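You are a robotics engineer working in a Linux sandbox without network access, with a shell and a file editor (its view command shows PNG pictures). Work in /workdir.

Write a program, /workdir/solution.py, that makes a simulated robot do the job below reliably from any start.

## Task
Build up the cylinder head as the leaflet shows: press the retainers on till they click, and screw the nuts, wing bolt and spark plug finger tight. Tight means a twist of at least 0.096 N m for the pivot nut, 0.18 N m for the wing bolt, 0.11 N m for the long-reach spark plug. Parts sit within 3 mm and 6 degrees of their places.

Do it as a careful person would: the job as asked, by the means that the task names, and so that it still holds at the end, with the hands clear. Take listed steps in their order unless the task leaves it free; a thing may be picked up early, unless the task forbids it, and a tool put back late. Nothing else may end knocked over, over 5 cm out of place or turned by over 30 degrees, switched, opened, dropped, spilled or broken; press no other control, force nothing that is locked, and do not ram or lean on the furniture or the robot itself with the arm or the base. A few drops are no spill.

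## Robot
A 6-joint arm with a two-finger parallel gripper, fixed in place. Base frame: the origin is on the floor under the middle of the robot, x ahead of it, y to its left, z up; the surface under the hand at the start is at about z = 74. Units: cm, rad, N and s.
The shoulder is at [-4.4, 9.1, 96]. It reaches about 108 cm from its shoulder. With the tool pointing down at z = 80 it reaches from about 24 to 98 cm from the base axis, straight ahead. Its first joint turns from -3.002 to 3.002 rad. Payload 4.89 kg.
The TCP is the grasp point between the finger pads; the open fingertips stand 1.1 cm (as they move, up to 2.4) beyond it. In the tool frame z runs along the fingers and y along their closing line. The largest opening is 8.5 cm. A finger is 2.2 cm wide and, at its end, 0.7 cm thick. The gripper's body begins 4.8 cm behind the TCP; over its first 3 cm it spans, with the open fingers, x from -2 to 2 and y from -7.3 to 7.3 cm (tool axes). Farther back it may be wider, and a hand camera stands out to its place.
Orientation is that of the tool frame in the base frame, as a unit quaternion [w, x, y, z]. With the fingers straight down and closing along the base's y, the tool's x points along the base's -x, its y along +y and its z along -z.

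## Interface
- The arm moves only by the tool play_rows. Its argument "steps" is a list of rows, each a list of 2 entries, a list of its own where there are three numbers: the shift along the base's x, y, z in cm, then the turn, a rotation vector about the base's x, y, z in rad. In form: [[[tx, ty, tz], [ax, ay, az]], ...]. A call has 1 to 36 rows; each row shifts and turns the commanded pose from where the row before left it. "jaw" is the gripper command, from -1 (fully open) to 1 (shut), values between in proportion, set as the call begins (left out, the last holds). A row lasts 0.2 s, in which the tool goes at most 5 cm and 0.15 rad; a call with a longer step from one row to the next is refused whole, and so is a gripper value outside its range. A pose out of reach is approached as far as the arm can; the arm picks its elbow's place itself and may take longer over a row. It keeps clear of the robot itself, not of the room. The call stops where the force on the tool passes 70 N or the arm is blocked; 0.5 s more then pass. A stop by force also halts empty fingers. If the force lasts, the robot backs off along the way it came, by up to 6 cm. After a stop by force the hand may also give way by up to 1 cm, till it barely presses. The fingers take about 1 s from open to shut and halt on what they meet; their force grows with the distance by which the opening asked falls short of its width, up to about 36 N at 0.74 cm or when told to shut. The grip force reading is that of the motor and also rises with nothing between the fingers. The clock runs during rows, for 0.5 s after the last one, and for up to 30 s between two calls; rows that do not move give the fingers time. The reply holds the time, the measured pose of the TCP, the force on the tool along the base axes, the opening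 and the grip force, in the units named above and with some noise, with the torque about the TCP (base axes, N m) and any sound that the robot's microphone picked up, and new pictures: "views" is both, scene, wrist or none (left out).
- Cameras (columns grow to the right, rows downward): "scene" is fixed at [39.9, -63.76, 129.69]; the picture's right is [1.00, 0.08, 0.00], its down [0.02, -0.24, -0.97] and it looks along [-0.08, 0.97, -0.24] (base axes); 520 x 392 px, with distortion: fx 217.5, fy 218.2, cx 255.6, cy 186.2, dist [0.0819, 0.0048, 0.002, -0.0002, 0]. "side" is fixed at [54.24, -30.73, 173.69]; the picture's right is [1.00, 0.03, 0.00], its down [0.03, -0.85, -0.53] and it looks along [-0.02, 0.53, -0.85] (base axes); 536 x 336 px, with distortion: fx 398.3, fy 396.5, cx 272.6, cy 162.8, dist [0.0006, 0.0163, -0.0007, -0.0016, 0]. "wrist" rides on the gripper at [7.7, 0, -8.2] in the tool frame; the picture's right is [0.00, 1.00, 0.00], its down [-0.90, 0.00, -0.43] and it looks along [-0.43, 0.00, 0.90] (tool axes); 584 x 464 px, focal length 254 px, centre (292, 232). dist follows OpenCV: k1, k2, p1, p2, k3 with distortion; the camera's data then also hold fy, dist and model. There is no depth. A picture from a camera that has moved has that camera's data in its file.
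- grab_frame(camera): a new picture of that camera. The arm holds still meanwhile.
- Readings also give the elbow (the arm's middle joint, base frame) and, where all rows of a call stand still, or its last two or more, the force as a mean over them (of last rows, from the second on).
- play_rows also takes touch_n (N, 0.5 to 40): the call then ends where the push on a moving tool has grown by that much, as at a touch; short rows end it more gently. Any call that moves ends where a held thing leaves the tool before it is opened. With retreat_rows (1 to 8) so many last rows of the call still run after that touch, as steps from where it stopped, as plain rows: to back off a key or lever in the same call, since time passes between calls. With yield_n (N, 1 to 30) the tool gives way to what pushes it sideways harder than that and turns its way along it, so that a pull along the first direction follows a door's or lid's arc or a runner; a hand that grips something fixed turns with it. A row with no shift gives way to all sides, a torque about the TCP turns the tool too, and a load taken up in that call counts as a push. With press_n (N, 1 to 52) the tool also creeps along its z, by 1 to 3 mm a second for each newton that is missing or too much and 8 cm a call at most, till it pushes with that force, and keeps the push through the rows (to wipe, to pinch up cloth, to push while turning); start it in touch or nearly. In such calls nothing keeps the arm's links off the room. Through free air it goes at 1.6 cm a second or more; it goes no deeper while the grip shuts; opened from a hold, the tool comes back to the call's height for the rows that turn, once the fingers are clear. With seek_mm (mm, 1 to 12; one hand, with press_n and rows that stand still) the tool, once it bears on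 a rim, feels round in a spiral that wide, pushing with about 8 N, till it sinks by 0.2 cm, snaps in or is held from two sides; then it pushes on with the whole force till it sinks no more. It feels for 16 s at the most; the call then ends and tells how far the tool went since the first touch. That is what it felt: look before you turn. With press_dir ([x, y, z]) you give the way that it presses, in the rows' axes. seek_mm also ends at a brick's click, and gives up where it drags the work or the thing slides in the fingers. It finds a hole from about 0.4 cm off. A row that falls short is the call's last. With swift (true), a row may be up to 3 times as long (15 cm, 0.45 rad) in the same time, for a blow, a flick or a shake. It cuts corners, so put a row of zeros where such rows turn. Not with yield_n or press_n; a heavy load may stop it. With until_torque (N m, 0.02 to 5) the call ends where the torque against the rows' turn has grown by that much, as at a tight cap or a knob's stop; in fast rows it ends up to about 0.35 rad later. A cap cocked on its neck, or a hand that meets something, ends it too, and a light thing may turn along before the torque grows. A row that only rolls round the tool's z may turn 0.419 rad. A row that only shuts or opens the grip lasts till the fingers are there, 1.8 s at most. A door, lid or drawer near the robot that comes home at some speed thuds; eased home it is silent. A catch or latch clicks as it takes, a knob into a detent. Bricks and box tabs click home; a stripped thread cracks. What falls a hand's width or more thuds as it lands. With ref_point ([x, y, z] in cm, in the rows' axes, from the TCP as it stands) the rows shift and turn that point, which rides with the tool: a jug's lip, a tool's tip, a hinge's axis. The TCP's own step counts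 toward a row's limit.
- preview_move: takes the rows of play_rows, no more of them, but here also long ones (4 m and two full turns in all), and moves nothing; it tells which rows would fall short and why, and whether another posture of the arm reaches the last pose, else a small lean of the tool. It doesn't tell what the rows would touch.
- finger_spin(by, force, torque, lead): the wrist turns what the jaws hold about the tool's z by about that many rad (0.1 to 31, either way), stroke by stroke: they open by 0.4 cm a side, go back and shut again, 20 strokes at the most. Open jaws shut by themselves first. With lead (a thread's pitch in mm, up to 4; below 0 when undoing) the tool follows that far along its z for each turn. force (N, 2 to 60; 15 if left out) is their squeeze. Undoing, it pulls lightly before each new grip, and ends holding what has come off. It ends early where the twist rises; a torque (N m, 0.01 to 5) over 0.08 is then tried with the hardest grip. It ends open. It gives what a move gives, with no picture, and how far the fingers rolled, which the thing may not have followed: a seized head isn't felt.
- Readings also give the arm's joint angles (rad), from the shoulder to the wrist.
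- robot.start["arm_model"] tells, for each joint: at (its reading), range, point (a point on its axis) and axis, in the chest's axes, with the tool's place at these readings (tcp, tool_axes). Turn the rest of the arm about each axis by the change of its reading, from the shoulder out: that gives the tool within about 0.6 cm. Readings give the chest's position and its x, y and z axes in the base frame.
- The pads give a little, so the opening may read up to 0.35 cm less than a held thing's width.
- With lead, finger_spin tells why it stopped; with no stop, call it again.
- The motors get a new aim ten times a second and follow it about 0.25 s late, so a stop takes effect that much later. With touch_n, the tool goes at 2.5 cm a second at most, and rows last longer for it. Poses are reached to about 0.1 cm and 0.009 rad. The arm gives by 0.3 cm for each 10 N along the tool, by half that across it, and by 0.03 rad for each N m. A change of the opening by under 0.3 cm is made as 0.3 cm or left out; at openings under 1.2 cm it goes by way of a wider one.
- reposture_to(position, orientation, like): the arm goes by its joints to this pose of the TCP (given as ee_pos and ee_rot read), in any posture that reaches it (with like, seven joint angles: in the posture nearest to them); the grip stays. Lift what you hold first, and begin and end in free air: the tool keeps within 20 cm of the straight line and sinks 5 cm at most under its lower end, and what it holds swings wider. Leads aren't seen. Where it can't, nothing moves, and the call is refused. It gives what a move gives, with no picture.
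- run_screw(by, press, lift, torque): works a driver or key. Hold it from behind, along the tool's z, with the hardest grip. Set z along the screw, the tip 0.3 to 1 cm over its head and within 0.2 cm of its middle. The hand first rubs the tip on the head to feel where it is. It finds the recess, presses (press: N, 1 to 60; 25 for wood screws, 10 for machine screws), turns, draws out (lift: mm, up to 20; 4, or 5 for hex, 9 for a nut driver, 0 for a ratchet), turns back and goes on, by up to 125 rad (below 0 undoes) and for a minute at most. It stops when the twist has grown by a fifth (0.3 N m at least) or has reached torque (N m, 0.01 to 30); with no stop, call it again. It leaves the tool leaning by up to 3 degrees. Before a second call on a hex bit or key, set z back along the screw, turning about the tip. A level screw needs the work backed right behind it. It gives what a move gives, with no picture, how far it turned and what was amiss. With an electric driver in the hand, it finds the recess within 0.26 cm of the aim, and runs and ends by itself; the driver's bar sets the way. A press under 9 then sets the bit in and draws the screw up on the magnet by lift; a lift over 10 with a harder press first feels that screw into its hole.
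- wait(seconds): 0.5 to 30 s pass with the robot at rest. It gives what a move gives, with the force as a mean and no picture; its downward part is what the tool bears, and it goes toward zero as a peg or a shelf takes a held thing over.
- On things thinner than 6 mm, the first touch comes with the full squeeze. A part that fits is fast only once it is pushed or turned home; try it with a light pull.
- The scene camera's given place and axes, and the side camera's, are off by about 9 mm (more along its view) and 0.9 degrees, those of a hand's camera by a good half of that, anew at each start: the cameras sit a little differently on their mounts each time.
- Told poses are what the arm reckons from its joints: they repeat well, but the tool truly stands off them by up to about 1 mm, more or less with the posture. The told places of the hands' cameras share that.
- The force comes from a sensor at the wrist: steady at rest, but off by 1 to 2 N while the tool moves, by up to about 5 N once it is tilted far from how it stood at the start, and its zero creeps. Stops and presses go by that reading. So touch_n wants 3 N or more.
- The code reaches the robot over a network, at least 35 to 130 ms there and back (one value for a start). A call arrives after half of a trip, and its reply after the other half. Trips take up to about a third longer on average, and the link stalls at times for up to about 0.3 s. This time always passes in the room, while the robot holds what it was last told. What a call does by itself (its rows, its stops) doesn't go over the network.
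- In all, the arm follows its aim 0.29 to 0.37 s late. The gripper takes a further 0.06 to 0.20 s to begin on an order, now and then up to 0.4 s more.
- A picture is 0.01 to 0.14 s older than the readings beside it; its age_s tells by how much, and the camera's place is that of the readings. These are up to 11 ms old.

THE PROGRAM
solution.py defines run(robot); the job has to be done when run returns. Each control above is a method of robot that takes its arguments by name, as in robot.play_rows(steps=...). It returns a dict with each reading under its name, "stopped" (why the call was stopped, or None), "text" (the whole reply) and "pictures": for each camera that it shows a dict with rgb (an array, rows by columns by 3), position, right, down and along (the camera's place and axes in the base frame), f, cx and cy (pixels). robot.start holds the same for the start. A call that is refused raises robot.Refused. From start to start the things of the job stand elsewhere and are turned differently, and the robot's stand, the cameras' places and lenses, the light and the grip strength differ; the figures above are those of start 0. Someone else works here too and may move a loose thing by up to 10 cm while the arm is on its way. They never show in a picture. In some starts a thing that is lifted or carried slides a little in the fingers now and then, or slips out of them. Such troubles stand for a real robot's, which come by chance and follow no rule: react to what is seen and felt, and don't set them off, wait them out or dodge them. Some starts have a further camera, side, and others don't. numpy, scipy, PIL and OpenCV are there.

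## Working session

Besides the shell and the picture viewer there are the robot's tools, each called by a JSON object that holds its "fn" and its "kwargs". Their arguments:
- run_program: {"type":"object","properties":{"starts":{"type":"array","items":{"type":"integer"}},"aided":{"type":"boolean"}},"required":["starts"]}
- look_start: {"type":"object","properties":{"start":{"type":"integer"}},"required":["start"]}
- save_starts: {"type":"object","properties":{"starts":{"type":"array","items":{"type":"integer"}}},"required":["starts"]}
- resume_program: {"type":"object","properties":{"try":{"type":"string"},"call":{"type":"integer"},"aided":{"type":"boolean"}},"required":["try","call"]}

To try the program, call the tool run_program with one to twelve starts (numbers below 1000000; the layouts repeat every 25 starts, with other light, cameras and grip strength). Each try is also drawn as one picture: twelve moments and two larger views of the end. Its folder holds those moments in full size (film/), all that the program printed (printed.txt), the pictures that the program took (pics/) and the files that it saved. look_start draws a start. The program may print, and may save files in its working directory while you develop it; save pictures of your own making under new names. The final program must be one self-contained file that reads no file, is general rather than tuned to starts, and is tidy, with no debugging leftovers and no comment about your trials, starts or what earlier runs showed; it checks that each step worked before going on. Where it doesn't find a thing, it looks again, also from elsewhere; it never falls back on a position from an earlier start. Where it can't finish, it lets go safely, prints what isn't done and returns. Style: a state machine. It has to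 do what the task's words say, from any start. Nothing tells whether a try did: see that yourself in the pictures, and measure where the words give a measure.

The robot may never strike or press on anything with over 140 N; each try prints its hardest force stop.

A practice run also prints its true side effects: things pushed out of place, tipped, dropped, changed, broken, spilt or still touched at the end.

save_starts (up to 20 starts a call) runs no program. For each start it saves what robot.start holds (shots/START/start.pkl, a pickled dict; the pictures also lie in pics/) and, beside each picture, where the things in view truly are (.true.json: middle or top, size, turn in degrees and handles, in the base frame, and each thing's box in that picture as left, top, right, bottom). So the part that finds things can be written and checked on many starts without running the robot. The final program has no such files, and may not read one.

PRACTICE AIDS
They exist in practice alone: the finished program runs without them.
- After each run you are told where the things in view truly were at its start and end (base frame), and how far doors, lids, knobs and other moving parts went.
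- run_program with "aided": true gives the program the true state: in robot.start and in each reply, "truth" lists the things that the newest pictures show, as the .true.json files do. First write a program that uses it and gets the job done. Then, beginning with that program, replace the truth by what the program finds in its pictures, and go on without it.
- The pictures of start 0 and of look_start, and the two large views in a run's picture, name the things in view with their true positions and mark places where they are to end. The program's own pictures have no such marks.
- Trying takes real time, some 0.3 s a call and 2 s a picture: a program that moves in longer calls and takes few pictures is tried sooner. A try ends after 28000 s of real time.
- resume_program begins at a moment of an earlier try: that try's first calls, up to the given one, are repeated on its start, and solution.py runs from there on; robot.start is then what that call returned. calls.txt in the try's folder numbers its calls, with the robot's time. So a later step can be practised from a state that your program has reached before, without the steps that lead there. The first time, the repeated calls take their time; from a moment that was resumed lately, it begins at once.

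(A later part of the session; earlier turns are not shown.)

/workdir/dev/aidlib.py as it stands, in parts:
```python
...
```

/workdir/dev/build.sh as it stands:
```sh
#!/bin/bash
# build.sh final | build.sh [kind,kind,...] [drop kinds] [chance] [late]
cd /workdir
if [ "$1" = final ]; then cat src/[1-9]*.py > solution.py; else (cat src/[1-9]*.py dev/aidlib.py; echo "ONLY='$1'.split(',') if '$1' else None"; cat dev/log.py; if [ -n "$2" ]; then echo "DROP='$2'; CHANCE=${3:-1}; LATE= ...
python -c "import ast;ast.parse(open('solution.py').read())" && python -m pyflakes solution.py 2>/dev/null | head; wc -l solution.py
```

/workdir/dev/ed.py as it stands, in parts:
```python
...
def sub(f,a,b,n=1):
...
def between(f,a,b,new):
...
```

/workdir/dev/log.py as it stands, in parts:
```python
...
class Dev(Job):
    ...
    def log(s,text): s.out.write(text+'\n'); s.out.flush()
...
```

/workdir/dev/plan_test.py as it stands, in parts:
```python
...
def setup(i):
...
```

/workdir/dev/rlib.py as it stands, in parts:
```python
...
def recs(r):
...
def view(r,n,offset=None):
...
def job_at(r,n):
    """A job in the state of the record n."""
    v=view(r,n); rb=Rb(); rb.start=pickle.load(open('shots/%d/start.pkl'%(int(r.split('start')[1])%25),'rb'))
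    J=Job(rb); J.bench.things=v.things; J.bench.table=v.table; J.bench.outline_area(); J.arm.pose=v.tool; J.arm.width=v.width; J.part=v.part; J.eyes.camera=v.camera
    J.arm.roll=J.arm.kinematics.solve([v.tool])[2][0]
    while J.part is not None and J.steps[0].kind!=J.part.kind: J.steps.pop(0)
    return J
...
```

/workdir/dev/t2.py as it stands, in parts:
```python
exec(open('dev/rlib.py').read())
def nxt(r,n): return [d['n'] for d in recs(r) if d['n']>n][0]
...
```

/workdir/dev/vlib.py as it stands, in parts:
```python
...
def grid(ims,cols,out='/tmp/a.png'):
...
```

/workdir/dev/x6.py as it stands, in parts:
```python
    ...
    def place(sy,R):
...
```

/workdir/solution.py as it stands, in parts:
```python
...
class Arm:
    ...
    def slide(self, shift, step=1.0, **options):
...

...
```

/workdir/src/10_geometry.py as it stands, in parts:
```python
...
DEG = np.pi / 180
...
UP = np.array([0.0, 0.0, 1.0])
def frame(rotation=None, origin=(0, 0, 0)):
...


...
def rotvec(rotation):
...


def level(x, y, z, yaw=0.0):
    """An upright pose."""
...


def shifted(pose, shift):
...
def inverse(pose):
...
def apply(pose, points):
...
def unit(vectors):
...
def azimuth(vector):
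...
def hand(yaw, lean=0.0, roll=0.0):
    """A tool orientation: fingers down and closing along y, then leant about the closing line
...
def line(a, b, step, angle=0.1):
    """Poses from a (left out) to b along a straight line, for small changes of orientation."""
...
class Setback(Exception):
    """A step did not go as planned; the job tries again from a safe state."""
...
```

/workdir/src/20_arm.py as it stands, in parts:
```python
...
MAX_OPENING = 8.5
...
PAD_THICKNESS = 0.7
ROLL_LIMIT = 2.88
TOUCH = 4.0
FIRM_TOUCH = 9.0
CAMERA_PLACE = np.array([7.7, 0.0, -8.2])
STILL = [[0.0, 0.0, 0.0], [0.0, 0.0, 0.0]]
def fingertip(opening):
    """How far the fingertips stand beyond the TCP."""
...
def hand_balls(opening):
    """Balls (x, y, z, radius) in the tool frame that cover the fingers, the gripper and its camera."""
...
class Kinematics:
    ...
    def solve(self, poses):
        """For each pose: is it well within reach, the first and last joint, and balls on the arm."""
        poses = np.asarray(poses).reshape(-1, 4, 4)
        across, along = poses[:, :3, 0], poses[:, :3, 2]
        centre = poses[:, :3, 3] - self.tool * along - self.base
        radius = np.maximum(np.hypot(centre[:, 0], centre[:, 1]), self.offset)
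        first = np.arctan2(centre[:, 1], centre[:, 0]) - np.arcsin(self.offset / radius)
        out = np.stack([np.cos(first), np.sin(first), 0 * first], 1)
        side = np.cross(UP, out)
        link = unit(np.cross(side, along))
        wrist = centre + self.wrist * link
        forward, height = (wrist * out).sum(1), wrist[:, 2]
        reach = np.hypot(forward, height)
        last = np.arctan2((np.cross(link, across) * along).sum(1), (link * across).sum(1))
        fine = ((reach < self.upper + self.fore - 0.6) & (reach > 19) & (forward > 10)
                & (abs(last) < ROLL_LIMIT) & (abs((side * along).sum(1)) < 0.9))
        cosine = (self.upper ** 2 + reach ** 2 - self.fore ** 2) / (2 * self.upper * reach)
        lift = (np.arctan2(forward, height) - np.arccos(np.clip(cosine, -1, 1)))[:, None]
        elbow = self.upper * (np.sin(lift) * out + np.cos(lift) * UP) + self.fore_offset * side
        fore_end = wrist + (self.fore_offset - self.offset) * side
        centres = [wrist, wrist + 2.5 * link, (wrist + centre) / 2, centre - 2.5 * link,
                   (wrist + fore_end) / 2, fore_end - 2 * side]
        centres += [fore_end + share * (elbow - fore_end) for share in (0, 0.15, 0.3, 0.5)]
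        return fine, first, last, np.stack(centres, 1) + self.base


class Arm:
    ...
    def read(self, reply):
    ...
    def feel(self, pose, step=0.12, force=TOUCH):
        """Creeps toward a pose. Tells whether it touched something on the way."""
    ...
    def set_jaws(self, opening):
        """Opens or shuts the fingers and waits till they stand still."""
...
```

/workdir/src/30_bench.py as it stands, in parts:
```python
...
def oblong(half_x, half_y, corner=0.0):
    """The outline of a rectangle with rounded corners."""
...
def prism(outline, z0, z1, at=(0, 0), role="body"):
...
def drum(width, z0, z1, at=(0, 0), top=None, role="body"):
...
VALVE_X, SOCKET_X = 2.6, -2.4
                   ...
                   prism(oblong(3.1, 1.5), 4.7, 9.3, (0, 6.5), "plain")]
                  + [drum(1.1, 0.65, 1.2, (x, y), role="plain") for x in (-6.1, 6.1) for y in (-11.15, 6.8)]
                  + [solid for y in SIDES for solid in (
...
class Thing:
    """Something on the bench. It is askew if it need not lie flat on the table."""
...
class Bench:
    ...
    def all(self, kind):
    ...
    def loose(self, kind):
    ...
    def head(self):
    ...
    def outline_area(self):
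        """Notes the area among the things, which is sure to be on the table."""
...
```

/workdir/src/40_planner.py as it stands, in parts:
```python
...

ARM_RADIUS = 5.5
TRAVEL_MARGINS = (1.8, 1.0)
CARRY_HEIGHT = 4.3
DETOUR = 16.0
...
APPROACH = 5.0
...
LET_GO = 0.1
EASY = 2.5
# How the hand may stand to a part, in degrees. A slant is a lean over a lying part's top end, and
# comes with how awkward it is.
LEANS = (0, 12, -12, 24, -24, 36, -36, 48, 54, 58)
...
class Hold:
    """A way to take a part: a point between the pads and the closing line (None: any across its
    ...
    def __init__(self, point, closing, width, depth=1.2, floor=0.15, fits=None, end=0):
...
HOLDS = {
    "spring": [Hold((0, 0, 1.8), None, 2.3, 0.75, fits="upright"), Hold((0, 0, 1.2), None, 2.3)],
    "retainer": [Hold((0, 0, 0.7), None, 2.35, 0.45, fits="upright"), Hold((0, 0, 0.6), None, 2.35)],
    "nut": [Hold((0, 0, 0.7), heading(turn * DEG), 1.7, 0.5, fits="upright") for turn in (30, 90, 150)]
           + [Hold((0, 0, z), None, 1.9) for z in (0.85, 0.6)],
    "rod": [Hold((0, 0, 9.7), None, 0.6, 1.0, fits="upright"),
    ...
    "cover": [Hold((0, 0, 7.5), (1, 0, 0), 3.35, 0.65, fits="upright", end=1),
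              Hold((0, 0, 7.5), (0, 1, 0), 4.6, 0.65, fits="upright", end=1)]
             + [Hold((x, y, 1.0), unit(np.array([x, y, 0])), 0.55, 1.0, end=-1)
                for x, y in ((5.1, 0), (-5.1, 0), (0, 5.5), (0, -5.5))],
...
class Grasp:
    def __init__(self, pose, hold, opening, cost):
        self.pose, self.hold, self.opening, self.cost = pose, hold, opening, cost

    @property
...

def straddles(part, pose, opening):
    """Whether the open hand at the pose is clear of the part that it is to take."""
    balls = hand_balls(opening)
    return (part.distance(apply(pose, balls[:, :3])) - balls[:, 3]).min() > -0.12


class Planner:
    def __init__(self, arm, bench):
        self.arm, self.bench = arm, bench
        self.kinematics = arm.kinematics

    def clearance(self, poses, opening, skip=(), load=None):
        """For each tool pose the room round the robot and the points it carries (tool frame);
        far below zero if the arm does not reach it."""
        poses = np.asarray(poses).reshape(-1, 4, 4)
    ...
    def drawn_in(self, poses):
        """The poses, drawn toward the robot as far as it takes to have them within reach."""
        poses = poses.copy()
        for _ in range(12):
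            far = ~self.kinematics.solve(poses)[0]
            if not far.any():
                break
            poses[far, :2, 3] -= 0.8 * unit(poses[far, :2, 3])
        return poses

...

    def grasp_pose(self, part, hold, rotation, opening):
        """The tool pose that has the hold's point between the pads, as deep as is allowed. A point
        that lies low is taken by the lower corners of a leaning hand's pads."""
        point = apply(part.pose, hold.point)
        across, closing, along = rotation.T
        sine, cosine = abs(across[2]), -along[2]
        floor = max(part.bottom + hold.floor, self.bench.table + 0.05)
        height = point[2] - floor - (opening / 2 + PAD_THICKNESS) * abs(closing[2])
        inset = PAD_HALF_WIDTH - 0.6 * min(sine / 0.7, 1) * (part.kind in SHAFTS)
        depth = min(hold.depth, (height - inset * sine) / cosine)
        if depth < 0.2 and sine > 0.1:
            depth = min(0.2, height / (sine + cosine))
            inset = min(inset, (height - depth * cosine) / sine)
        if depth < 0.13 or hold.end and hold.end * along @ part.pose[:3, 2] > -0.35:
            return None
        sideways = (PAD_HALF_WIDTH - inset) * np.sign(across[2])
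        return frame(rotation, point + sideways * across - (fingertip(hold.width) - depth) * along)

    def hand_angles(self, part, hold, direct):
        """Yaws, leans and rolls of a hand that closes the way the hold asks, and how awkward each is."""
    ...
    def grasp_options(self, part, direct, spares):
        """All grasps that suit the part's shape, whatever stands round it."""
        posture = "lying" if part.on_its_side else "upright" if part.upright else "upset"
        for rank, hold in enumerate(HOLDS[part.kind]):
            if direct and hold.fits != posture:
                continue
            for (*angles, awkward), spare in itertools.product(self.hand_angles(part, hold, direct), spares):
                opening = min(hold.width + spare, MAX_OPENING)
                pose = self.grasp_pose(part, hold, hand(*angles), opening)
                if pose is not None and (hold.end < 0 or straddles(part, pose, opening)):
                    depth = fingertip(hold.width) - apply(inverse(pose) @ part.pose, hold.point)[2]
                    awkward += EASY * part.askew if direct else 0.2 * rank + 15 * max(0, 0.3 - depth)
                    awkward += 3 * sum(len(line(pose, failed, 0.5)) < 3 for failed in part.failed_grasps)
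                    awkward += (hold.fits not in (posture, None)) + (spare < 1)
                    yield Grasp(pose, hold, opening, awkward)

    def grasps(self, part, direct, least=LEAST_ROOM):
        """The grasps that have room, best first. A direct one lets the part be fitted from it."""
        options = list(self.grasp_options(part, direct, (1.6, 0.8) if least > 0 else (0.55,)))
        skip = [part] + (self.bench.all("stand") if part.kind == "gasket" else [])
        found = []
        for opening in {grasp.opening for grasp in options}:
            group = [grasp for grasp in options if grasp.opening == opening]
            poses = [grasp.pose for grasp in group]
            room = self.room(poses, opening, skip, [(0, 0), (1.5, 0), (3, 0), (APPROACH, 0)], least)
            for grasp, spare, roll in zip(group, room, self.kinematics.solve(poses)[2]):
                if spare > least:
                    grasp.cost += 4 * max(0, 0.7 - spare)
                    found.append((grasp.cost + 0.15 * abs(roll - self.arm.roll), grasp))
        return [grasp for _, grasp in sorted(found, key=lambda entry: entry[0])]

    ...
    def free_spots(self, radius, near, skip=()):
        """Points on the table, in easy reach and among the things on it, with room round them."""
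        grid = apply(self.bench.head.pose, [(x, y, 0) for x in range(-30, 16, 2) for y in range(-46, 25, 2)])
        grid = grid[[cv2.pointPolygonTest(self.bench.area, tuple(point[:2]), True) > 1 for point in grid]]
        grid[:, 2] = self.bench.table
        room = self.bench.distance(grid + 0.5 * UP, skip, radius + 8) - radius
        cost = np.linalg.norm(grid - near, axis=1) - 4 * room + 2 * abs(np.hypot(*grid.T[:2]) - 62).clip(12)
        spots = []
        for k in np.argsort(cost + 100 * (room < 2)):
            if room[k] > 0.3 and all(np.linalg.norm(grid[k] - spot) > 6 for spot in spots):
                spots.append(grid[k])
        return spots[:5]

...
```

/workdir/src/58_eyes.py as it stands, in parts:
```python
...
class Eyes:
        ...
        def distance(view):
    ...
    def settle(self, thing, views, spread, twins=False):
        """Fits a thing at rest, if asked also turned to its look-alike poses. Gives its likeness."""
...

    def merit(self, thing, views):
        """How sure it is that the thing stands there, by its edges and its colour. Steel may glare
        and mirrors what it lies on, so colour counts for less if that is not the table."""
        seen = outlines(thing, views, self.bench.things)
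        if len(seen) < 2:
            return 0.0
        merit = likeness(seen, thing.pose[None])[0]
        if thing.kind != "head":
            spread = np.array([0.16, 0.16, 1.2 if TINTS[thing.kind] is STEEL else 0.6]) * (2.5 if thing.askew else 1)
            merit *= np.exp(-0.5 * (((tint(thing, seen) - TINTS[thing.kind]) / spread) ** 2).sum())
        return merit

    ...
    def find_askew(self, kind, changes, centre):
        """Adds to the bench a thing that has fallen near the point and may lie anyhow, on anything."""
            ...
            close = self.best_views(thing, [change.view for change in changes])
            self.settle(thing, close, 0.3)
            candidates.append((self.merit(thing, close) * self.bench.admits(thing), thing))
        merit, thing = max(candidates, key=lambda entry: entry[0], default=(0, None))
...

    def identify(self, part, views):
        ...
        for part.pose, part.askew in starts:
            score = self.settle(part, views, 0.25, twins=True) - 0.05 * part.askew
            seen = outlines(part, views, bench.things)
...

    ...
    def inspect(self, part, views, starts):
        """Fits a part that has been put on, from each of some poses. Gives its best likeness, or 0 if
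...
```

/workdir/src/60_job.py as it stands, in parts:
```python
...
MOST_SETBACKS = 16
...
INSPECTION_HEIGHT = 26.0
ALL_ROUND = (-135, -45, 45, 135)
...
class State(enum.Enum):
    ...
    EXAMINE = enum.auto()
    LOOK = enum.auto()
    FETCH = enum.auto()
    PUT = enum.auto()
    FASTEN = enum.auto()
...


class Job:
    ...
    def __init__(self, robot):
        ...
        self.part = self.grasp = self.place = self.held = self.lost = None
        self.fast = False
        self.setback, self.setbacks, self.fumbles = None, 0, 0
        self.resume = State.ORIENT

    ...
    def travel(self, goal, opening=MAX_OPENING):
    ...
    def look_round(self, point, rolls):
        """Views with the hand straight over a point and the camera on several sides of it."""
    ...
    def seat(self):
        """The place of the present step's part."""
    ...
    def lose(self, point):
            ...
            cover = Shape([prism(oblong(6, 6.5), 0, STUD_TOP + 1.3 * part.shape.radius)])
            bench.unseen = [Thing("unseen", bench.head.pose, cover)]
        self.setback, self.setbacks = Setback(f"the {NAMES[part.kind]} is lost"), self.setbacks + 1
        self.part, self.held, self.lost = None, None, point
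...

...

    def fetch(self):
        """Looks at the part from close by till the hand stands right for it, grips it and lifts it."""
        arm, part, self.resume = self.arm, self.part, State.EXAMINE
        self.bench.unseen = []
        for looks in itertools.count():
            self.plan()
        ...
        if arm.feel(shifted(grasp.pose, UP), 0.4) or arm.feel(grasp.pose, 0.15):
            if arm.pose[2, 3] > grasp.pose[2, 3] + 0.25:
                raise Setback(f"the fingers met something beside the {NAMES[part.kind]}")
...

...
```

```bash
cd /workdir; rm -rf dev/src_v5; cp -r src dev/src_v5; cat > /tmp/e.py <<'E'
exec(open('dev/ed.py').read())
f='src/20_arm.py'
between(f,"        fine = ((reach <","        elbow = ",'''        cosine = (self.upper ** 2 + reach ** 2 - self.fore ** 2) / (2 * self.upper * reach)
        lean = (np.arctan2(forward, height) - np.arccos(np.clip(cosine, -1, 1)))[:, None]
        fine = ((reach < self.upper + self.fore - 0.6) & (reach > 19) & (lean[:, 0] > -BACKWARD_LEAN)
                & (abs(last) < ROLL_LIMIT) & (abs((side * along).sum(1)) < 0.9))
''')
sub(f,"(np.sin(lift) * out + np.cos(lift) * UP)","(np.sin(lean) * out + np.cos(lean) * UP)")
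sub(f,"ROLL_LIMIT = 2.88\n","ROLL_LIMIT = 2.88\n# The upper arm meets the robot's own mast if it leans farther back than this.\nBACKWARD_LEAN = 8 * DEG\n")
f='src/40_planner.py'
sub(f,'''        """The poses, drawn toward the robot as far as it takes to have them within reach."""''',
'''        """The poses, drawn toward the middle of the arm's range as far as it takes to have them within reach."""''')
sub(f,'''            far = ~self.kinematics.solve(poses)[0]
            if not far.any():
                break
            poses[far, :2, 3] -= 0.8 * unit(poses[far, :2, 3])
''','''            beyond = ~self.kinematics.solve(poses)[0]
            if not beyond.any():
                break
            spots = poses[beyond, :2, 3]
            poses[beyond, :2, 3] += 0.8 * unit(spots) * np.sign(MIDDLE_REACH - np.hypot(*spots.T))[:, None]
''')
sub(f,"ARM_RADIUS = 5.5\n","ARM_RADIUS = 5.5\nMIDDLE_REACH = 62.0\n")
sub(f,"2 * abs(np.hypot(*grid.T[:2]) - 62).clip(12)","2 * abs(np.hypot(*grid.T[:2]) - MIDDLE_REACH).clip(12)")
sub(f,"        cost = np.linalg.norm(grid - near, axis=1) - 4 * room + 2 * abs(np.hypot(*grid.T[:2]) - MIDDLE_REACH).clip(12)\n",
"""        strain = abs(np.hypot(*grid.T[:2]) - MIDDLE_REACH).clip(12)
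        cost = np.linalg.norm(grid - near, axis=1) - 4 * room + 2 * strain
""")
between(f,"def straddles(","class Planner:",'''def straddles(part, pose, opening):
    """Whether the open hand, coming down to the pose, is clear of the part that it is to take."""
    balls = hand_balls(opening)
    return all((part.distance(apply(pose, balls[:, :3]) + rise * UP) - balls[:, 3]).min() > -0.12
               for rise in (0, APPROACH / 2, APPROACH))


''')
sub(f,'''              Hold((0, 0, 7.5), (0, 1, 0), 4.6, 0.65, fits="upright", end=1)]
''','''              Hold((0, 0, 7.5), (0, 1, 0), 4.6, 0.65, fits="upright", end=1),
              Hold((0, 0, 7.9), (1, 0, 0), 3.35, 0.4, end=1), Hold((0, 0, 7.9), (0, 1, 0), 4.6, 0.4, end=1)]
''')
sub(f,'''    def __init__(self, pose, hold, opening, cost):
        self.pose, self.hold, self.opening, self.cost = pose, hold, opening, cost
''','''    def __init__(self, pose, hold, opening, depth, cost):
        self.pose, self.hold, self.opening, self.depth, self.cost = pose, hold, opening, depth, cost
''')
sub(f,"def grasp_pose(self, part, hold, rotation, opening):","def grasp_pose(self, part, hold, rotation, opening, deepest):")
sub(f,"depth = min(hold.depth, (height","depth = min(deepest, (height")
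between(f,"            for (*angles, awkward), spare in itertools","    def grasps(",'''            depths = {hold.depth, min(hold.depth, SHALLOW)} if part.askew else {hold.depth}
            for (*angles, awkward), spare, deepest in itertools.product(
                    self.hand_angles(part, hold, direct), spares, depths):
                opening = min(hold.width + spare, MAX_OPENING)
                pose = self.grasp_pose(part, hold, hand(*angles), opening, deepest)
                if pose is not None and (hold.end < 0 or straddles(part, pose, opening)):
                    depth = fingertip(hold.width) - apply(inverse(pose) @ part.pose, hold.point)[2]
                    awkward += EASY * part.askew if direct else 0.2 * rank + 15 * max(0, 0.3 - depth)
                    awkward += 3 * sum(len(line(pose, failed, 0.5)) < 3 for failed in part.failed_grasps)
                    awkward += (hold.fits not in (posture, None)) + (spare < 1) + (deepest < hold.depth)
                    yield Grasp(pose, hold, opening, depth, awkward)

''')
sub(f,"EASY = 2.5\n","EASY = 2.5\nSHALLOW = 0.35\n")
f='src/30_bench.py'
sub(f,'''                  + [drum(1.1, 0.65, 1.2, (x, y), role="plain")''','''                  + [prism(oblong(0.1, 4.9), 10, 10.65, (x, 0), "plain") for x in (-4.52, 4.52)]
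                  + [prism(oblong(4.5, 0.1), 10, 10.65, (0, y), "plain") for y in (-4.92, 4.92)]
                  + [drum(1.1, 0.65, 1.2, (x, y), role="plain")''')
f='src/58_eyes.py'
sub(f,'''    def merit(self, thing, views):''','''    def home_in(self, thing, views, twins=False):
        """Fits a thing whose pose is only roughly known; a large one that lies askew takes several rounds."""
        for spread in (1.2, 0.8, 0.5) if thing.askew and thing.shape.radius > 6 else ():
            self.settle(thing, views, spread)
        return self.settle(thing, views, 0.28, twins)

    def merit(self, thing, views):''')
sub(f,"            self.settle(thing, close, 0.3)\n            candidates","            self.home_in(thing, close)\n            candidates")
sub(f,"score = self.settle(part, views, 0.25, twins=True) - 0.05","score = self.home_in(part, views, twins=True) - 0.05")
f='src/60_job.py'
sub(f,"if arm.pose[2, 3] > grasp.pose[2, 3] + 0.25:","if arm.pose[2, 3] > grasp.pose[2, 3] + max(0.25, grasp.depth - 0.45):")
sub(f,"    LOOK = enum.auto()\n","    LOOK = enum.auto()\n    ALIGN = enum.auto()\n")
sub(f,"        self.fast = False\n        self.setback,","        self.fast = self.jolted = False\n        self.setback,")
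sub(f,'''            bench.unseen = [Thing("unseen", bench.head.pose, cover)]
''','''            bench.unseen, self.jolted = [Thing("unseen", bench.head.pose, cover)], True
''')
sub(f,'''    def fetch(self):
        """Looks at the part from close by till the hand stands right for it, grips it and lifts it."""
        arm, part, self.resume = self.arm, self.part, State.EXAMINE
        self.bench.unseen = []
''','''    def align(self):
        """A falling part may have knocked a rocker round. Before the cover hides it, the fingers
        close on its cup end to turn it back."""
        arm, bench = self.arm, self.bench
        self.jolted, self.resume = False, State.LOOK
        views = self.look_round(apply(bench.head.pose, INSPECTION_HEIGHT * UP), ALL_ROUND)
        for rocker in bench.all("rocker"):
            goal = rocker.pose
            seen = self.eyes.inspect(rocker, views, [goal @ level(0, 0, 0, turn * DEG) for turn in (0, -7, 7)])
            turn, rocker.pose = rotvec(rocker.pose[:3, :3] @ goal[:3, :3].T)[2], goal
            if seen > 0.35 and abs(turn) > 3 * DEG:
                poses = [frame(hand(azimuth(side * goal[:3, 0])), apply(goal, (SOCKET_X, 0, 0.6 + fingertip(1.5))))
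                         for side in (1, -1)]
                pose = poses[abs(arm.kinematics.solve(poses)[2]).argmin()]
                self.travel(shifted(pose, APPROACH * UP), 3.2)
                if not (arm.feel(shifted(pose, UP), 0.4) or arm.feel(pose, 0.15)):
                    arm.set_jaws(0)
                self.jolted = True
                raise Setback("a rocker arm stands askew")
        return State.LOOK

    def fetch(self):
        """Looks at the part from close by till the hand stands right for it, grips it and lifts it."""
        arm, part, self.resume = self.arm, self.part, State.EXAMINE
        self.bench.unseen = []
        if self.jolted and part.kind == "cover" and part.upright and not part.askew:
            return State.ALIGN
''')
E
python /tmp/e.py; grep -n "Grasp(" dev/*.py | grep -v "src_v\|sol_0" ; dev/build.sh; python dev/t2.py 42_812#148 42_809#1368
```

```text
2407 solution.py
42_812#148 spring True [-2.68  0.8  11.11] axes [-0.02 -0.04 -1.  ] [-0.94  0.35  0.  ] r 68
  direct True 0.2 options Counter() ok [] 0
  direct True -0.35 options Counter() ok [] 0
  direct False 0.2 options Counter({0: 248, 1: 248}) ok [(0, 0, np.float64(3.7))] 1
  direct False -0.35 options Counter({0: 200, 1: 192}) ok [(1, 0, np.float64(4.8)), (0, 0, np.float64(5.2)), (0, 0, np.float64(5.4)), (1, 12, np.float64(5.6)), (1, 0, np.float64(5.6)), (1, 12, np.float64(5.6)), (1, 12, np.float64(5.8)), (1, 17, np.float64(6.1))] 126
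  plan table 0 2.4s
42_809#1368 cover False [ 9.12 22.11  5.05] axes [-0.03 -0.03 -1.  ] [ 0.8   0.6  -0.04] r 74
  direct True 0.2 options Counter() ok [] 0
  direct True -0.35 options Counter() ok [] 0
  direct False 0.2 options Counter({3: 14, 6: 14, 7: 14, 1: 3}) ok [(3, 24, 2.2), (3, 24, 2.2), (6, 24, 2.8), (3, 36, 3.0), (3, 24, 3.2), (6, 24, 2.8), (7, 24, 3.0), (3, 36, 3.0)] 26
  direct False -0.35 options Counter({3: 7, 6: 7, 7: 7}) ok [(3, 24, 3.2), (3, 24, 3.2), (6, 24, 3.8), (3, 36, 4.0), (6, 24, 3.8), (7, 24, 4.0), (3, 36, 4.0), (6, 36, 4.6)] 13
   the rocker cover cannot be taken where it is 0.1s
```

```bash
cd /workdir; cat > /tmp/e.py <<'E'
exec(open('dev/ed.py').read())
sub('src/60_job.py','''                self.jolted = True
                raise Setback("a rocker''','''                self.jolted = self.setbacks < MOST_SETBACKS / 2
                raise Setback("a rocker''')
sub('dev/rlib.py',"J.bench.things=v.things; J.bench.table=v.table; J.bench.outline_area();","J.bench.things=view(r,[d['n'] for d in recs(r) if d['state'] not in('orient','survey')][0]).things; J.bench.table=v.table; J.bench.outline_area(); J.bench.things=v.things;")
E
python /tmp/e.py; python dev/t2.py 42_809#1368 | tail -1; sed -n 1,40p src/55_search.py; cat dev/route_test.py | head -40
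```

```text
  plan table 3 0.1s
class Chart:
    """The views' edges laid onto level planes over a square of the table, to search things on."""

    def __init__(self, views, table, centre, half, cell, known=()):
        self.table, self.cell = table, cell
        self.count = fft.next_fast_len(int(2 * half / cell))
        self.corner = np.asarray(centre[:2]) - cell * self.count / 2
        self.views = [(view, view.open_area(known).astype(np.float32)) for view in views]
        self.spectra = {}

    def spectrum(self, height):
        if height not in self.spectra:
            total = np.zeros((self.count, self.count, 2), np.float32)
            weights = np.full((self.count, self.count), 0.02, np.float32)
            steps = self.cell * np.arange(self.count, dtype=np.float32)
            for view, area in self.views:
                back = inverse(view.pose)
                origin = apply(back, [*self.corner, self.table + height])
                plane = np.c_[back[:3, :2] * self.cell, origin]
                lens = np.array([[view.focal, 0, view.centre[0]], [0, view.focal, view.centre[1]], [0, 0, 1]])
                colour, shown = (cv2.warpPerspective(image, lens @ plane, weights.shape,
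                                                     flags=cv2.INTER_LINEAR | cv2.WARP_INVERSE_MAP)
                                 for image in (view.colour, area))
                x, y, z = (view.pose[:3, 3] - [*self.corner, self.table + height]).astype(np.float32)
                squared = (steps - x) ** 2 + (steps[:, None] - y) ** 2 + z ** 2
                weight = cv2.erode(shown, None) * (z ** 2 / squared) ** 2 * (900 / squared)
                weight *= origin[2] + back[2, 0] * steps + back[2, 1] * steps[:, None] > 1
                total += weight[..., None] * edge_field(colour, view.noise * view.focal * self.cell / np.sqrt(squared))
                weights += weight
            field = cv2.GaussianBlur(total / weights[..., None], (0, 0), 0.6)
            self.spectra[height] = fft.fft2(field[..., 0] + 1j * field[..., 1])
        return self.spectra[height]

    def search(self, kind, rest, period, count, within=np.inf):
        """The likeliest poses of a thing that rests so, turned any way about the vertical, with its
        middle within some distance of the chart's."""
        shape = SHAPES[kind]
        rest = shifted(rest, -apply(rest, shape.middle) * [1, 1, 0])
        edges = shape.edges[shape.outline(apply(inverse(rest), 500 * UP))]
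        points, directions = apply(rest, edges[:, 0]), edges[:, 1] @ rest[:3, :3].T
# offline: the whole job's travels with a perfect arm; route_test.py a b [jitter]
exec(open('dev/plan_test.py').read().split("if __name__")[0])
def walk(J,goal,opening,load=None,skip=()):
    P=J.planner; way=P.route(goal,opening,skip,load); c=P.clearance(way,opening,skip,load)
    if c.min()<0: J.flags.append('room%.1f'%c.min())
    J.arm.pose=goal; J.arm.roll=J.arm.kinematics.solve([goal])[2][0]
JIT=float(sys.argv[3]) if len(sys.argv)>3 else 0
for i in range(int(sys.argv[1]),int(sys.argv[2])):
    J=setup(i%25); b=J.bench; out=[]; t0=time.time(); P=J.planner; rng=np.random.default_rng(i)
    for p in b.things:
        if JIT and p.kind in NAMES and p.kind not in('rod','gasket'):
            old=p.pose
            for k in range(50):
                p.pose=shifted(turned(old,rng.uniform(-3,3)*UP,apply(old,p.shape.middle)),JIT*rng.random()*heading(rng.uniform(0,7)))
                if b.room_round(p)>.5 and np.hypot(*p.middle[:2])<99: break
            else: p.pose=old
    while J.steps:
        st=J.steps[0]
        if J.choose() is State.SEARCH: J.steps.pop(0); continue
        p=J.part; J.flags=[]
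        try:
            stage='look'; yaw=azimuth(p.middle); walk(J,P.viewpoint(J.over(p)-(12 if p.upright and p.kind in SHAFTS else 0)*heading(yaw),yaw),8.5)
            for k in range(5):
                stage='plan'; J.plan(); g=J.grasp; held=inverse(g.pose)@p.pose
                stage='ready'; walk(J,shifted(g.pose,APPROACH*UP),g.opening)
                pose=P.placements(p,g,held,J.place)[0]; J.arm.pose=shifted(g.pose,4*UP)
                stage='carry'; walk(J,shifted(pose,(J.place.clear+HOVER)*UP)@inverse(held),g.hold.width,apply(held,p.points()),[p])
                p.pose=pose if J.place.name!='table' else shifted(pose,-LET_GO*UP); t=pose@inverse(held); J.arm.pose=shifted(t,-RETREAT*t[:3,2])
                if J.place.name=='seat': break
                stage='examine'; yaw=azimuth(p.middle)+45*DEG; walk(J,P.viewpoint(J.over(p)-7*heading(yaw),yaw),8.5)
            else: J.flags.append('LOOP')
            if p.kind in WRENCHES:
                for w in WRENCHES[p.kind]: stage='wrench'; walk(J,shifted(J.wrench_pose(w),6*UP),w.opening)
            stage='check'; pt=np.r_[p.middle[:2],b.table+INSPECTION_HEIGHT]; s0=J.arm.kinematics.solve([frame(hand(0),pt)])[2][0]
            for roll in ((-90,0) if p.kind=='plug' else ALL_ROUND): walk(J,frame(hand(s0-roll*DEG),pt),8.5)
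        except Setback as e: J.flags.append('%s:%s r%.0f at%s'%(stage,str(e)[-22:],np.hypot(*p.middle[:2]),apply(inverse(b.head.pose),p.middle)[:2].round(0))); J.arm.pose=frame(hand(0),b.head.middle+25*UP)
        if J.flags: out.append((p.kind,J.flags))
        p.pose=b.head.pose@level(*st.at,st.ends); p.fitted=True; J.steps.pop(0)
    if out: print(i,'%.0fs'%(time.time()-t0),out,flush=True)
```

```bash
cd /workdir; sed -n 68,110p src/55_search.py; (timeout 550 python dev/route_test.py 0 25 > /tmp/r1.txt 2>&1 &  timeout 550 python dev/route_test.py 25 60 10 > /tmp/r2.txt 2>&1; wait); cat /tmp/r1.txt /tmp/r2.txt | cut -c1-250
```

```text
# How things rest, each with the turn after which it looks the same: first as they are laid out,
# then as they may lie after a fall.
RESTS = {
    "head": [(STANDING, FULL)],
    "rack": [(STANDING, FULL)],
    "leaflet": [(frame(rot([0, -LEAFLET_SLOPE, 0])), FULL)],
    "cover": [(STANDING, np.pi), (overturned("cover"), np.pi), (lying("cover"), FULL), (lying("cover", 90 * DEG), FULL)],
    "gasket": [(level(0, 0, STAND_HEIGHT), np.pi), (STANDING, np.pi)],
    "spring": [(STANDING, 0), (lying("spring"), np.pi)],
    "retainer": [(STANDING, 0), (overturned("retainer"), 0), (lying("retainer"), FULL)],
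    "nut": [(STANDING, 60 * DEG), (lying("nut"), np.pi)],
    "rocker": [(STANDING, FULL), (overturned("rocker"), FULL),
               (lying("rocker", 90 * DEG), FULL), (lying("rocker", -90 * DEG), FULL)],
    "rod": [(lying("rod"), np.pi)],
    "bolt": [(lying("bolt", 90 * DEG), FULL), (lying("bolt", 90 * DEG, 0.65), FULL)],
    "plug": [(lying("plug"), FULL), (lying("plug", lift=0.65), FULL)],
}
# Each thing's colour against the bench's: the logarithms of red over green, of blue over green,
# and of the brightness.
STEEL = (-0.1, 0.12, 0.0)
TINTS = {
    "head": (-0.11, 0.14, -0.2), "rack": (-0.29, 0.41, -0.1), "leaflet": (-0.15, 0.18, 0.5),
    "cover": (0.71, 0.12, -0.4), "gasket": (0.2, -0.11, -0.2), "spring": (-0.38, -0.16, -0.3),
    "retainer": (0.02, 0.07, -0.75), "rocker": (0.02, -0.22, -0.2), "nut": STEEL, "rod": STEEL,
    "bolt": STEEL, "plug": STEEL,
}


def tint(thing, seen):
    """The thing's colour just inside its edges, against the picture's usual colour."""
    tints = []
    for outline in seen:
        point, _, first, second = thing.shape.edges[outline.index].transpose(1, 0, 2)
        inner = np.vstack([point + 0.22 * way for way in (-unit(first + second), unit(first - second))])
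        inner = inner[thing.shape.contains(inner)]
        if len(inner):
            view = outline.view
            colours = sample(view.rgb, view.project(apply(thing.pose, inner)))
            tints.append(log_colour(colours) - view.usual)
    return np.median(tints, 0) if tints else np.full(3, 9.0)
9 23s [('gasket', ['plan:t be taken where it is r58 at[-7. 21.]'])]
34 18s [('gasket', ['plan:t be taken where it is r58 at[-7. 21.]'])]
```

```bash
cd /workdir; cat > /tmp/s.py <<'E'
exec(open('dev/plan_test.py').read().split("if __name__")[0])
for i in (9,0,5):
  J=setup(i); b=J.bench; P=J.planner
  while J.steps[0].kind!='gasket':
    st=J.steps.pop(0); p=b.loose(st.kind)[0]; p.pose=b.head.pose@level(*st.at,st.ends); p.fitted=True
  p=J.part=b.all('gasket')[0]; place=J.seat()
  for g in P.grasps(p,True):
    held=inverse(g.pose)@p.pose; tools=[pose@inverse(held) for pose in place.poses]
    print(i,HOLDS['gasket'].index(g.hold),g.opening,'%.1f'%g.cost,[P.clearance([t],g.release,[p]).round(2) for t in tools],J.arm.kinematics.solve(tools)[2].round(2), apply(inverse(b.head.pose),tools[0][:3,3]))
E
python /tmp/s.py
```

```text
9 0 2.3 0.0 [array([0.17]), array([0.17])] [-1.84  1.35] [-5.0300000e+00  3.0799867e-16  1.3238000e+01]
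9 1 2.3 0.0 [array([0.17]), array([0.17])] [-1.8  1.3] [ 5.0300000e+00 -3.0799867e-16  1.3238000e+01]
9 1 2.3 0.0 [array([0.17]), array([0.17])] [ 1.35 -1.84] [5.0300000e+00 3.0799867e-16 1.3238000e+01]
9 0 2.3 0.0 [array([0.17]), array([0.17])] [ 1.3 -1.8] [-5.0300000e+00 -3.0799867e-16  1.3238000e+01]
9 0 1.5 1.0 [array([0.17]), array([0.17])] [-1.84  1.35] [-5.0300000e+00  3.0799867e-16  1.3238000e+01]
9 1 1.5 1.0 [array([0.17]), array([0.17])] [-1.8  1.3] [ 5.0300000e+00 -3.0799867e-16  1.3238000e+01]
9 1 1.5 1.0 [array([0.17]), array([0.17])] [ 1.35 -1.84] [5.0300000e+00 3.0799867e-16 1.3238000e+01]
9 0 1.5 1.0 [array([0.17]), array([0.17])] [ 1.3 -1.8] [-5.0300000e+00 -3.0799867e-16  1.3238000e+01]
0 1 2.3 0.0 [array([0.17]), array([0.17])] [ 1.28 -1.91] [ 5.03000000e+00 -7.10542736e-15  1.32380000e+01]
0 0 2.3 0.0 [array([0.17]), array([0.17])] [ 1.23 -1.86] [-5.03000000e+00 -5.32907052e-15  1.32380000e+01]
0 0 2.3 0.0 [array([0.17]), array([0.17])] [-1.91  1.28] [-5.03000000e+00 -1.77635684e-15  1.32380000e+01]
0 1 2.3 0.0 [array([0.17]), array([0.17])] [-1.86  1.23] [ 5.03000000e+00 -3.55271368e-15  1.32380000e+01]
0 1 1.5 1.0 [array([0.17]), array([0.17])] [ 1.28 -1.91] [ 5.03000000e+00 -7.10542736e-15  1.32380000e+01]
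0 0 1.5 1.0 [array([0.17]), array([0.17])] [ 1.23 -1.86] [-5.03000000e+00 -5.32907052e-15  1.32380000e+01]
0 0 1.5 1.0 [array([0.17]), array([0.17])] [-1.91  1.28] [-5.03000000e+00 -1.77635684e-15  1.32380000e+01]
0 1 1.5 1.0 [array([0.17]), array([0.17])] [-1.86  1.23] [ 5.03000000e+00 -3.55271368e-15  1.32380000e+01]
5 0 2.3 0.0 [array([0.17]), array([0.17])] [-1.73  1.43] [-5.03000000e+00  8.78117024e-15  1.32380000e+01]
5 1 2.3 0.0 [array([0.17]), array([0.17])] [-1.71  1.41] [5.03000000e+00 2.63157551e-15 1.32380000e+01]
5 1 2.3 0.0 [array([0.17]), array([0.17])] [ 1.43 -1.73] [5.03000000e+00 4.71150896e-15 1.32380000e+01]
5 0 2.3 0.0 [array([0.17]), array([0.17])] [ 1.41 -1.71] [-5.03000000e+00  8.78117024e-15  1.32380000e+01]
5 0 1.5 1.0 [array([0.17]), array([0.17])] [-1.73  1.43] [-5.03000000e+00  8.78117024e-15  1.32380000e+01]
5 1 1.5 1.0 [array([0.17]), array([0.17])] [-1.71  1.41] [5.03000000e+00 2.63157551e-15 1.32380000e+01]
5 1 1.5 1.0 [array([0.17]), array([0.17])] [ 1.43 -1.73] [5.03000000e+00 4.71150896e-15 1.32380000e+01]
5 0 1.5 1.0 [array([0.17]), array([0.17])] [ 1.41 -1.71] [-5.03000000e+00  8.78117024e-15  1.32380000e+01]
```

```bash
cd /workdir; sed -i 's/10, 10.65, (/10, 10.4, (/' src/30_bench.py; python /tmp/s.py | head -1; cat > /tmp/knock.py <<'E'

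class Knocker(Dropper):
    """Also turns a rocker before the cover goes on, to practise the aligning."""
    def check(s):
        kind=s.steps[0].kind; st=super().check()
        if kind=='gasket' and s.steps[0].kind=='cover':
            arm=s.arm; r=s.bench.all('rocker')[0]; goal=r.pose@level(0,0,0,9*DEG)
            poses=[frame(hand(azimuth(side*goal[:3,0])),apply(goal,(SOCKET_X,0,0.6+fingertip(1.5)))) for side in (1,-1)]
            pose=poses[abs(arm.kinematics.solve(poses)[2]).argmin()]
            s.travel(shifted(pose,5*UP),3.2); arm.feel(pose,.3); arm.set_jaws(1.6); arm.set_jaws(3.2); arm.slide(6*UP); s.jolted=True; s.log('DROP knocked')
        return st
def run(robot): Knocker(robot).run()
E
dev/build.sh rod,rocker,nut,gasket,cover cover 1 0.8; cat /tmp/knock.py >> solution.py
```

```text
9 0 2.3 0.0 [array([0.39]), array([0.21])] [-1.84  1.35] [-5.0300000e+00  3.0799867e-16  1.3238000e+01]
2432 solution.py
```

{"fn": "run_program", "kwargs": {"starts": [905,907,909,912], "aided": true}}

```text
start 905: the program ran to its end; ended at 1239 s after 481 calls; force stops 0; side effects: none; picture: runs/044_start905/film.png
truly, at the start (base frame, cm): green valve spring middle [42.7, 34.1, 75.2], turned 114.0 degrees; push rod middle [67.9, 36.8, 79.2], turned -45.0 degrees; rocker arm middle [55.2, 56.4, 74.7], turned 40.0 degrees; green valve spring middle [29.0, 43.4, 75.2], turned 16.0 degrees; push rod middle [71.1, 33.6, 79.2], turned -45.0 degrees; rocker arm middle [63.2, 52.1, 74.7], turned 34.0 degrees; cork cover gasket middle [26.6, 57.3, 75.5], turned -40.0 degrees; red rocker cover middle [29.1, 76.6, 78.0], turned 60.0 degrees; spring retainer middle [67.9, 43.5, 74.5], turned 10.0 degrees; pivot nut middle [69.6, 19.3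, 74.6], turned -99.0 degrees; spring retainer middle [52.8, 27.3, 74.5], turned -50.0 degrees; pivot nut middle [61.4, 36.8, 74.6], turned -135.0 degrees; wing bolt middle [73.6, 45.7, 74.7], turned -136.0 degrees; long-reach spark plug middle [66.6, 14.8, 75.0], turned 27.0 degrees
truly, at the end (base frame, cm): green valve spring middle [42.7, 34.1, 75.2], turned 114.0 degrees; push rod middle [46.8, 43.2, 82.7], turned -29.0 degrees; rocker arm middle [48.5, 44.9, 88.3], turned -45.0 degrees; green valve spring middle [29.0, 43.4, 75.2], turned 16.0 degrees; push rod middle [43.1, 46.9, 82.7], turned -30.0 degrees; rocker arm middle [44.7, 48.5, 88.3], turned -46.0 degrees; cork cover gasket middle [46.7, 46.6, 84.1], turned -45.0 degrees; red rocker cover middle [46.7, 46.7, 88.3], turned -45.0 degrees; spring retainer middle [67.9, 43.5, 74.5], turned 10.0 degrees; pivot nut middle [44.8, 48.5, 89.6], turned 27.0 degrees; spring retainer middle [52.8, 27.3, 74.5], turned -50.0 degrees; pivot nut middle [48.5, 44.8, 89.6], turned -38.0 degrees; wing bolt middle [73.6, 45.7, 74.7], turned -136.0 degrees; long-reach spark plug middle [66.6, 14.8, 75.0], turned 27.0 degrees; cylinder head leaflet middle [69.2, 66.4, 87.3], turned -45.0 degrees
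left 0 calls 481 cpu 84 |

start 907: the program ran to its end; ended at 1228 s after 494 calls; force stops 0; side effects: none; picture: runs/044_start907/film.png
truly, at the start (base frame, cm): green valve spring middle [60.2, 37.8, 75.2], turned -6.0 degrees; push rod middle [75.0, 43.8, 79.2], turned -45.0 degrees; rocker arm middle [60.8, 63.6, 74.7], turned 72.0 degrees; green valve spring middle [64.7, 42.4, 75.2], turned -140.0 degrees; push rod middle [78.1, 40.7, 79.2], turned -45.0 degrees; rocker arm middle [72.5, 27.8, 74.7], turned -108.0 degrees; cork cover gasket middle [33.8, 63.9, 75.5], turned -41.0 degrees; red rocker cover middle [47.6, 71.6, 78.0], turned 169.0 degrees; spring retainer middle [45.3, 45.5, 74.5], turned 33.0 degrees; pivot nut middle [76.9, 54.7, 74.6], turned 174.0 degrees; spring retainer middle [70.5, 53.7, 74.5], turned -131.0 degrees; pivot nut middle [50.8, 41.2, 74.6], turned -9.0 degrees; wing bolt middle [53.7, 19.7, 74.7], turned -136.0 degrees; long-reach spark plug middle [55.9, 25.8, 75.0], turned 59.0 degrees
truly, at the end (base frame, cm): green valve spring middle [60.2, 37.8, 75.2], turned -6.0 degrees; push rod middle [53.8, 50.2, 82.7], turned -30.0 degrees; rocker arm middle [55.5, 51.9, 88.3], turned -45.0 degrees; green valve spring middle [64.7, 42.4, 75.2], turned -140.0 degrees; push rod middle [50.1, 53.9, 82.7], turned -30.0 degrees; rocker arm middle [51.9, 55.6, 88.3], turned -46.0 degrees; cork cover gasket middle [53.6, 53.8, 84.1], turned -45.0 degrees; red rocker cover middle [53.7, 53.8, 88.3], turned 135.0 degrees; spring retainer middle [45.3, 45.5, 74.5], turned 33.0 degrees; pivot nut middle [51.9, 55.6, 89.6], turned -165.0 degrees; spring retainer middle [70.5, 53.7, 74.5], turned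 -131.0 degrees; pivot nut middle [55.6, 51.9, 89.6], turned 0.0 degrees; wing bolt middle [53.7, 19.7, 74.7], turned -136.0 degrees; long-reach spark plug middle [55.9, 25.8, 75.0], turned 59.0 degrees; cylinder head leaflet middle [76.3, 73.4, 87.3], turned -45.0 degrees
left 0 calls 494 cpu 64 |

start 909: the program ran to its end; ended at 3583 s after 1368 calls; force stops 0; side effects: none; picture: runs/044_start909/film.png
truly, at the start (base frame, cm): green valve spring middle [72.2, 8.2, 75.2], turned -72.0 degrees; push rod middle [69.0, -22.0, 79.2], turned -90.0 degrees; rocker arm middle [46.2, 3.1, 74.7], turned -170.0 degrees; green valve spring middle [64.6, 11.9, 75.2], turned -109.0 degrees; push rod middle [69.0, -26.5, 79.2], turned -90.0 degrees; rocker arm middle [73.8, -10.9, 74.7], turned 82.0 degrees; cork cover gasket middle [54.0, 21.0, 75.5], turned -90.0 degrees; red rocker cover middle [71.4, 24.4, 78.0], turned 70.0 degrees; spring retainer middle [66.2, -47.9, 74.5], turned 146.0 degrees; pivot nut middle [56.4, -36.9, 74.6], turned -108.0 degrees; spring retainer middle [74.7, -17.0, 74.5], turned 22.0 degrees; pivot nut middle [49.2, -25.2, 74.6], turned 28.0 degrees; wing bolt middle [58.2, -27.7, 74.7], turned -3.0 degrees; long-reach spark plug middle [62.3, -30.6, 75.3], turned 87.0 degrees
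truly, at the end (base frame, cm): green valve spring middle [72.2, 8.2, 75.2], turned -72.0 degrees; push rod middle [58.6, -2.6, 82.7], turned -75.0 degrees; rocker arm middle [61.0, -2.6, 88.3], turned -90.0 degrees; green valve spring middle [64.6, 11.9, 75.2], turned -109.0 degrees; push rod middle [58.6, 2.6, 82.7], turned -98.0 degrees; rocker arm middle [61.0, 2.6, 88.3], turned -85.0 degrees; cork cover gasket middle [60.9, 0.0, 84.1], turned -90.0 degrees; red rocker cover middle [63.5, 5.5, 87.3], turned 79.0 degrees; spring retainer middle [66.2, -47.9, 74.5], turned 146.0 degrees; pivot nut middle [61.0, 2.6, 89.6], turned -23.0 degrees; spring retainer middle [74.7, -17.0, 74.5], turned 22.0 degrees; pivot nut middle [61.0, -2.6, 89.6], turned 151.0 degrees; wing bolt middle [58.2, -27.7, 74.7], turned -3.0 degrees; long-reach spark plug middle [62.3, -30.6, 75.3], turned 87.0 degrees
Not done, as the rocker cover was not found: rocker cover
left 1 calls 1368 cpu 229 |

start 912: the program ran to its end; ended at 3255 s after 1282 calls; force stops 0; side effects: none; picture: runs/044_start912/film.png
truly, at the start (base frame, cm): green valve spring middle [70.6, 49.1, 75.2], turned 11.0 degrees; push rod middle [75.0, 36.8, 79.2], turned -45.0 degrees; rocker arm middle [82.2, 23.6, 74.7], turned 71.0 degrees; green valve spring middle [46.6, 39.3, 75.2], turned 139.0 degrees; push rod middle [78.1, 33.6, 79.2], turned -45.0 degrees; rocker arm middle [82.0, 12.1, 74.7], turned -3.0 degrees; cork cover gasket middle [34.2, 56.8, 75.5], turned -47.0 degrees; red rocker cover middle [38.4, 72.4, 78.0], turned 146.0 degrees; spring retainer middle [63.6, 53.5, 74.5], turned 115.0 degrees; pivot nut middle [77.5, 39.1, 74.6], turned -28.0 degrees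; spring retainer middle [74.9, 5.2, 74.5], turned 16.0 degrees; pivot nut middle [85.5, 4.8, 74.6], turned 139.0 degrees; wing bolt middle [52.1, 24.0, 74.7], turned 90.0 degrees; long-reach spark plug middle [72.1, 23.6, 75.0], turned 14.0 degrees
truly, at the end (base frame, cm): green valve spring middle [70.6, 49.1, 75.2], turned 11.0 degrees; push rod middle [53.9, 43.2, 82.7], turned -30.0 degrees; rocker arm middle [55.6, 44.9, 88.3], turned -45.0 degrees; green valve spring middle [46.6, 39.3, 75.2], turned 139.0 degrees; push rod middle [50.2, 46.8, 82.7], turned -30.0 degrees; rocker arm middle [51.8, 48.4, 88.3], turned -43.0 degrees; cork cover gasket middle [53.7, 46.6, 84.1], turned -45.0 degrees; red rocker cover middle [55.6, 50.9, 89.4], turned 136.0 degrees; spring retainer middle [63.6, 53.5, 74.5], turned 115.0 degrees; spring retainer middle [74.9, 5.2, 74.5], turned 16.0 degrees; pivot nut middle [51.9, 48.5, 89.6], turned -98.0 degrees; wing bolt middle [52.1, 24.0, 74.7], turned 90.0 degrees; long-reach spark plug middle [72.1, 23.6, 75.0], turned 14.0 degrees
Not done, as the rocker cover was not found: rocker cover
left 1 calls 1282 cpu 220 |
```

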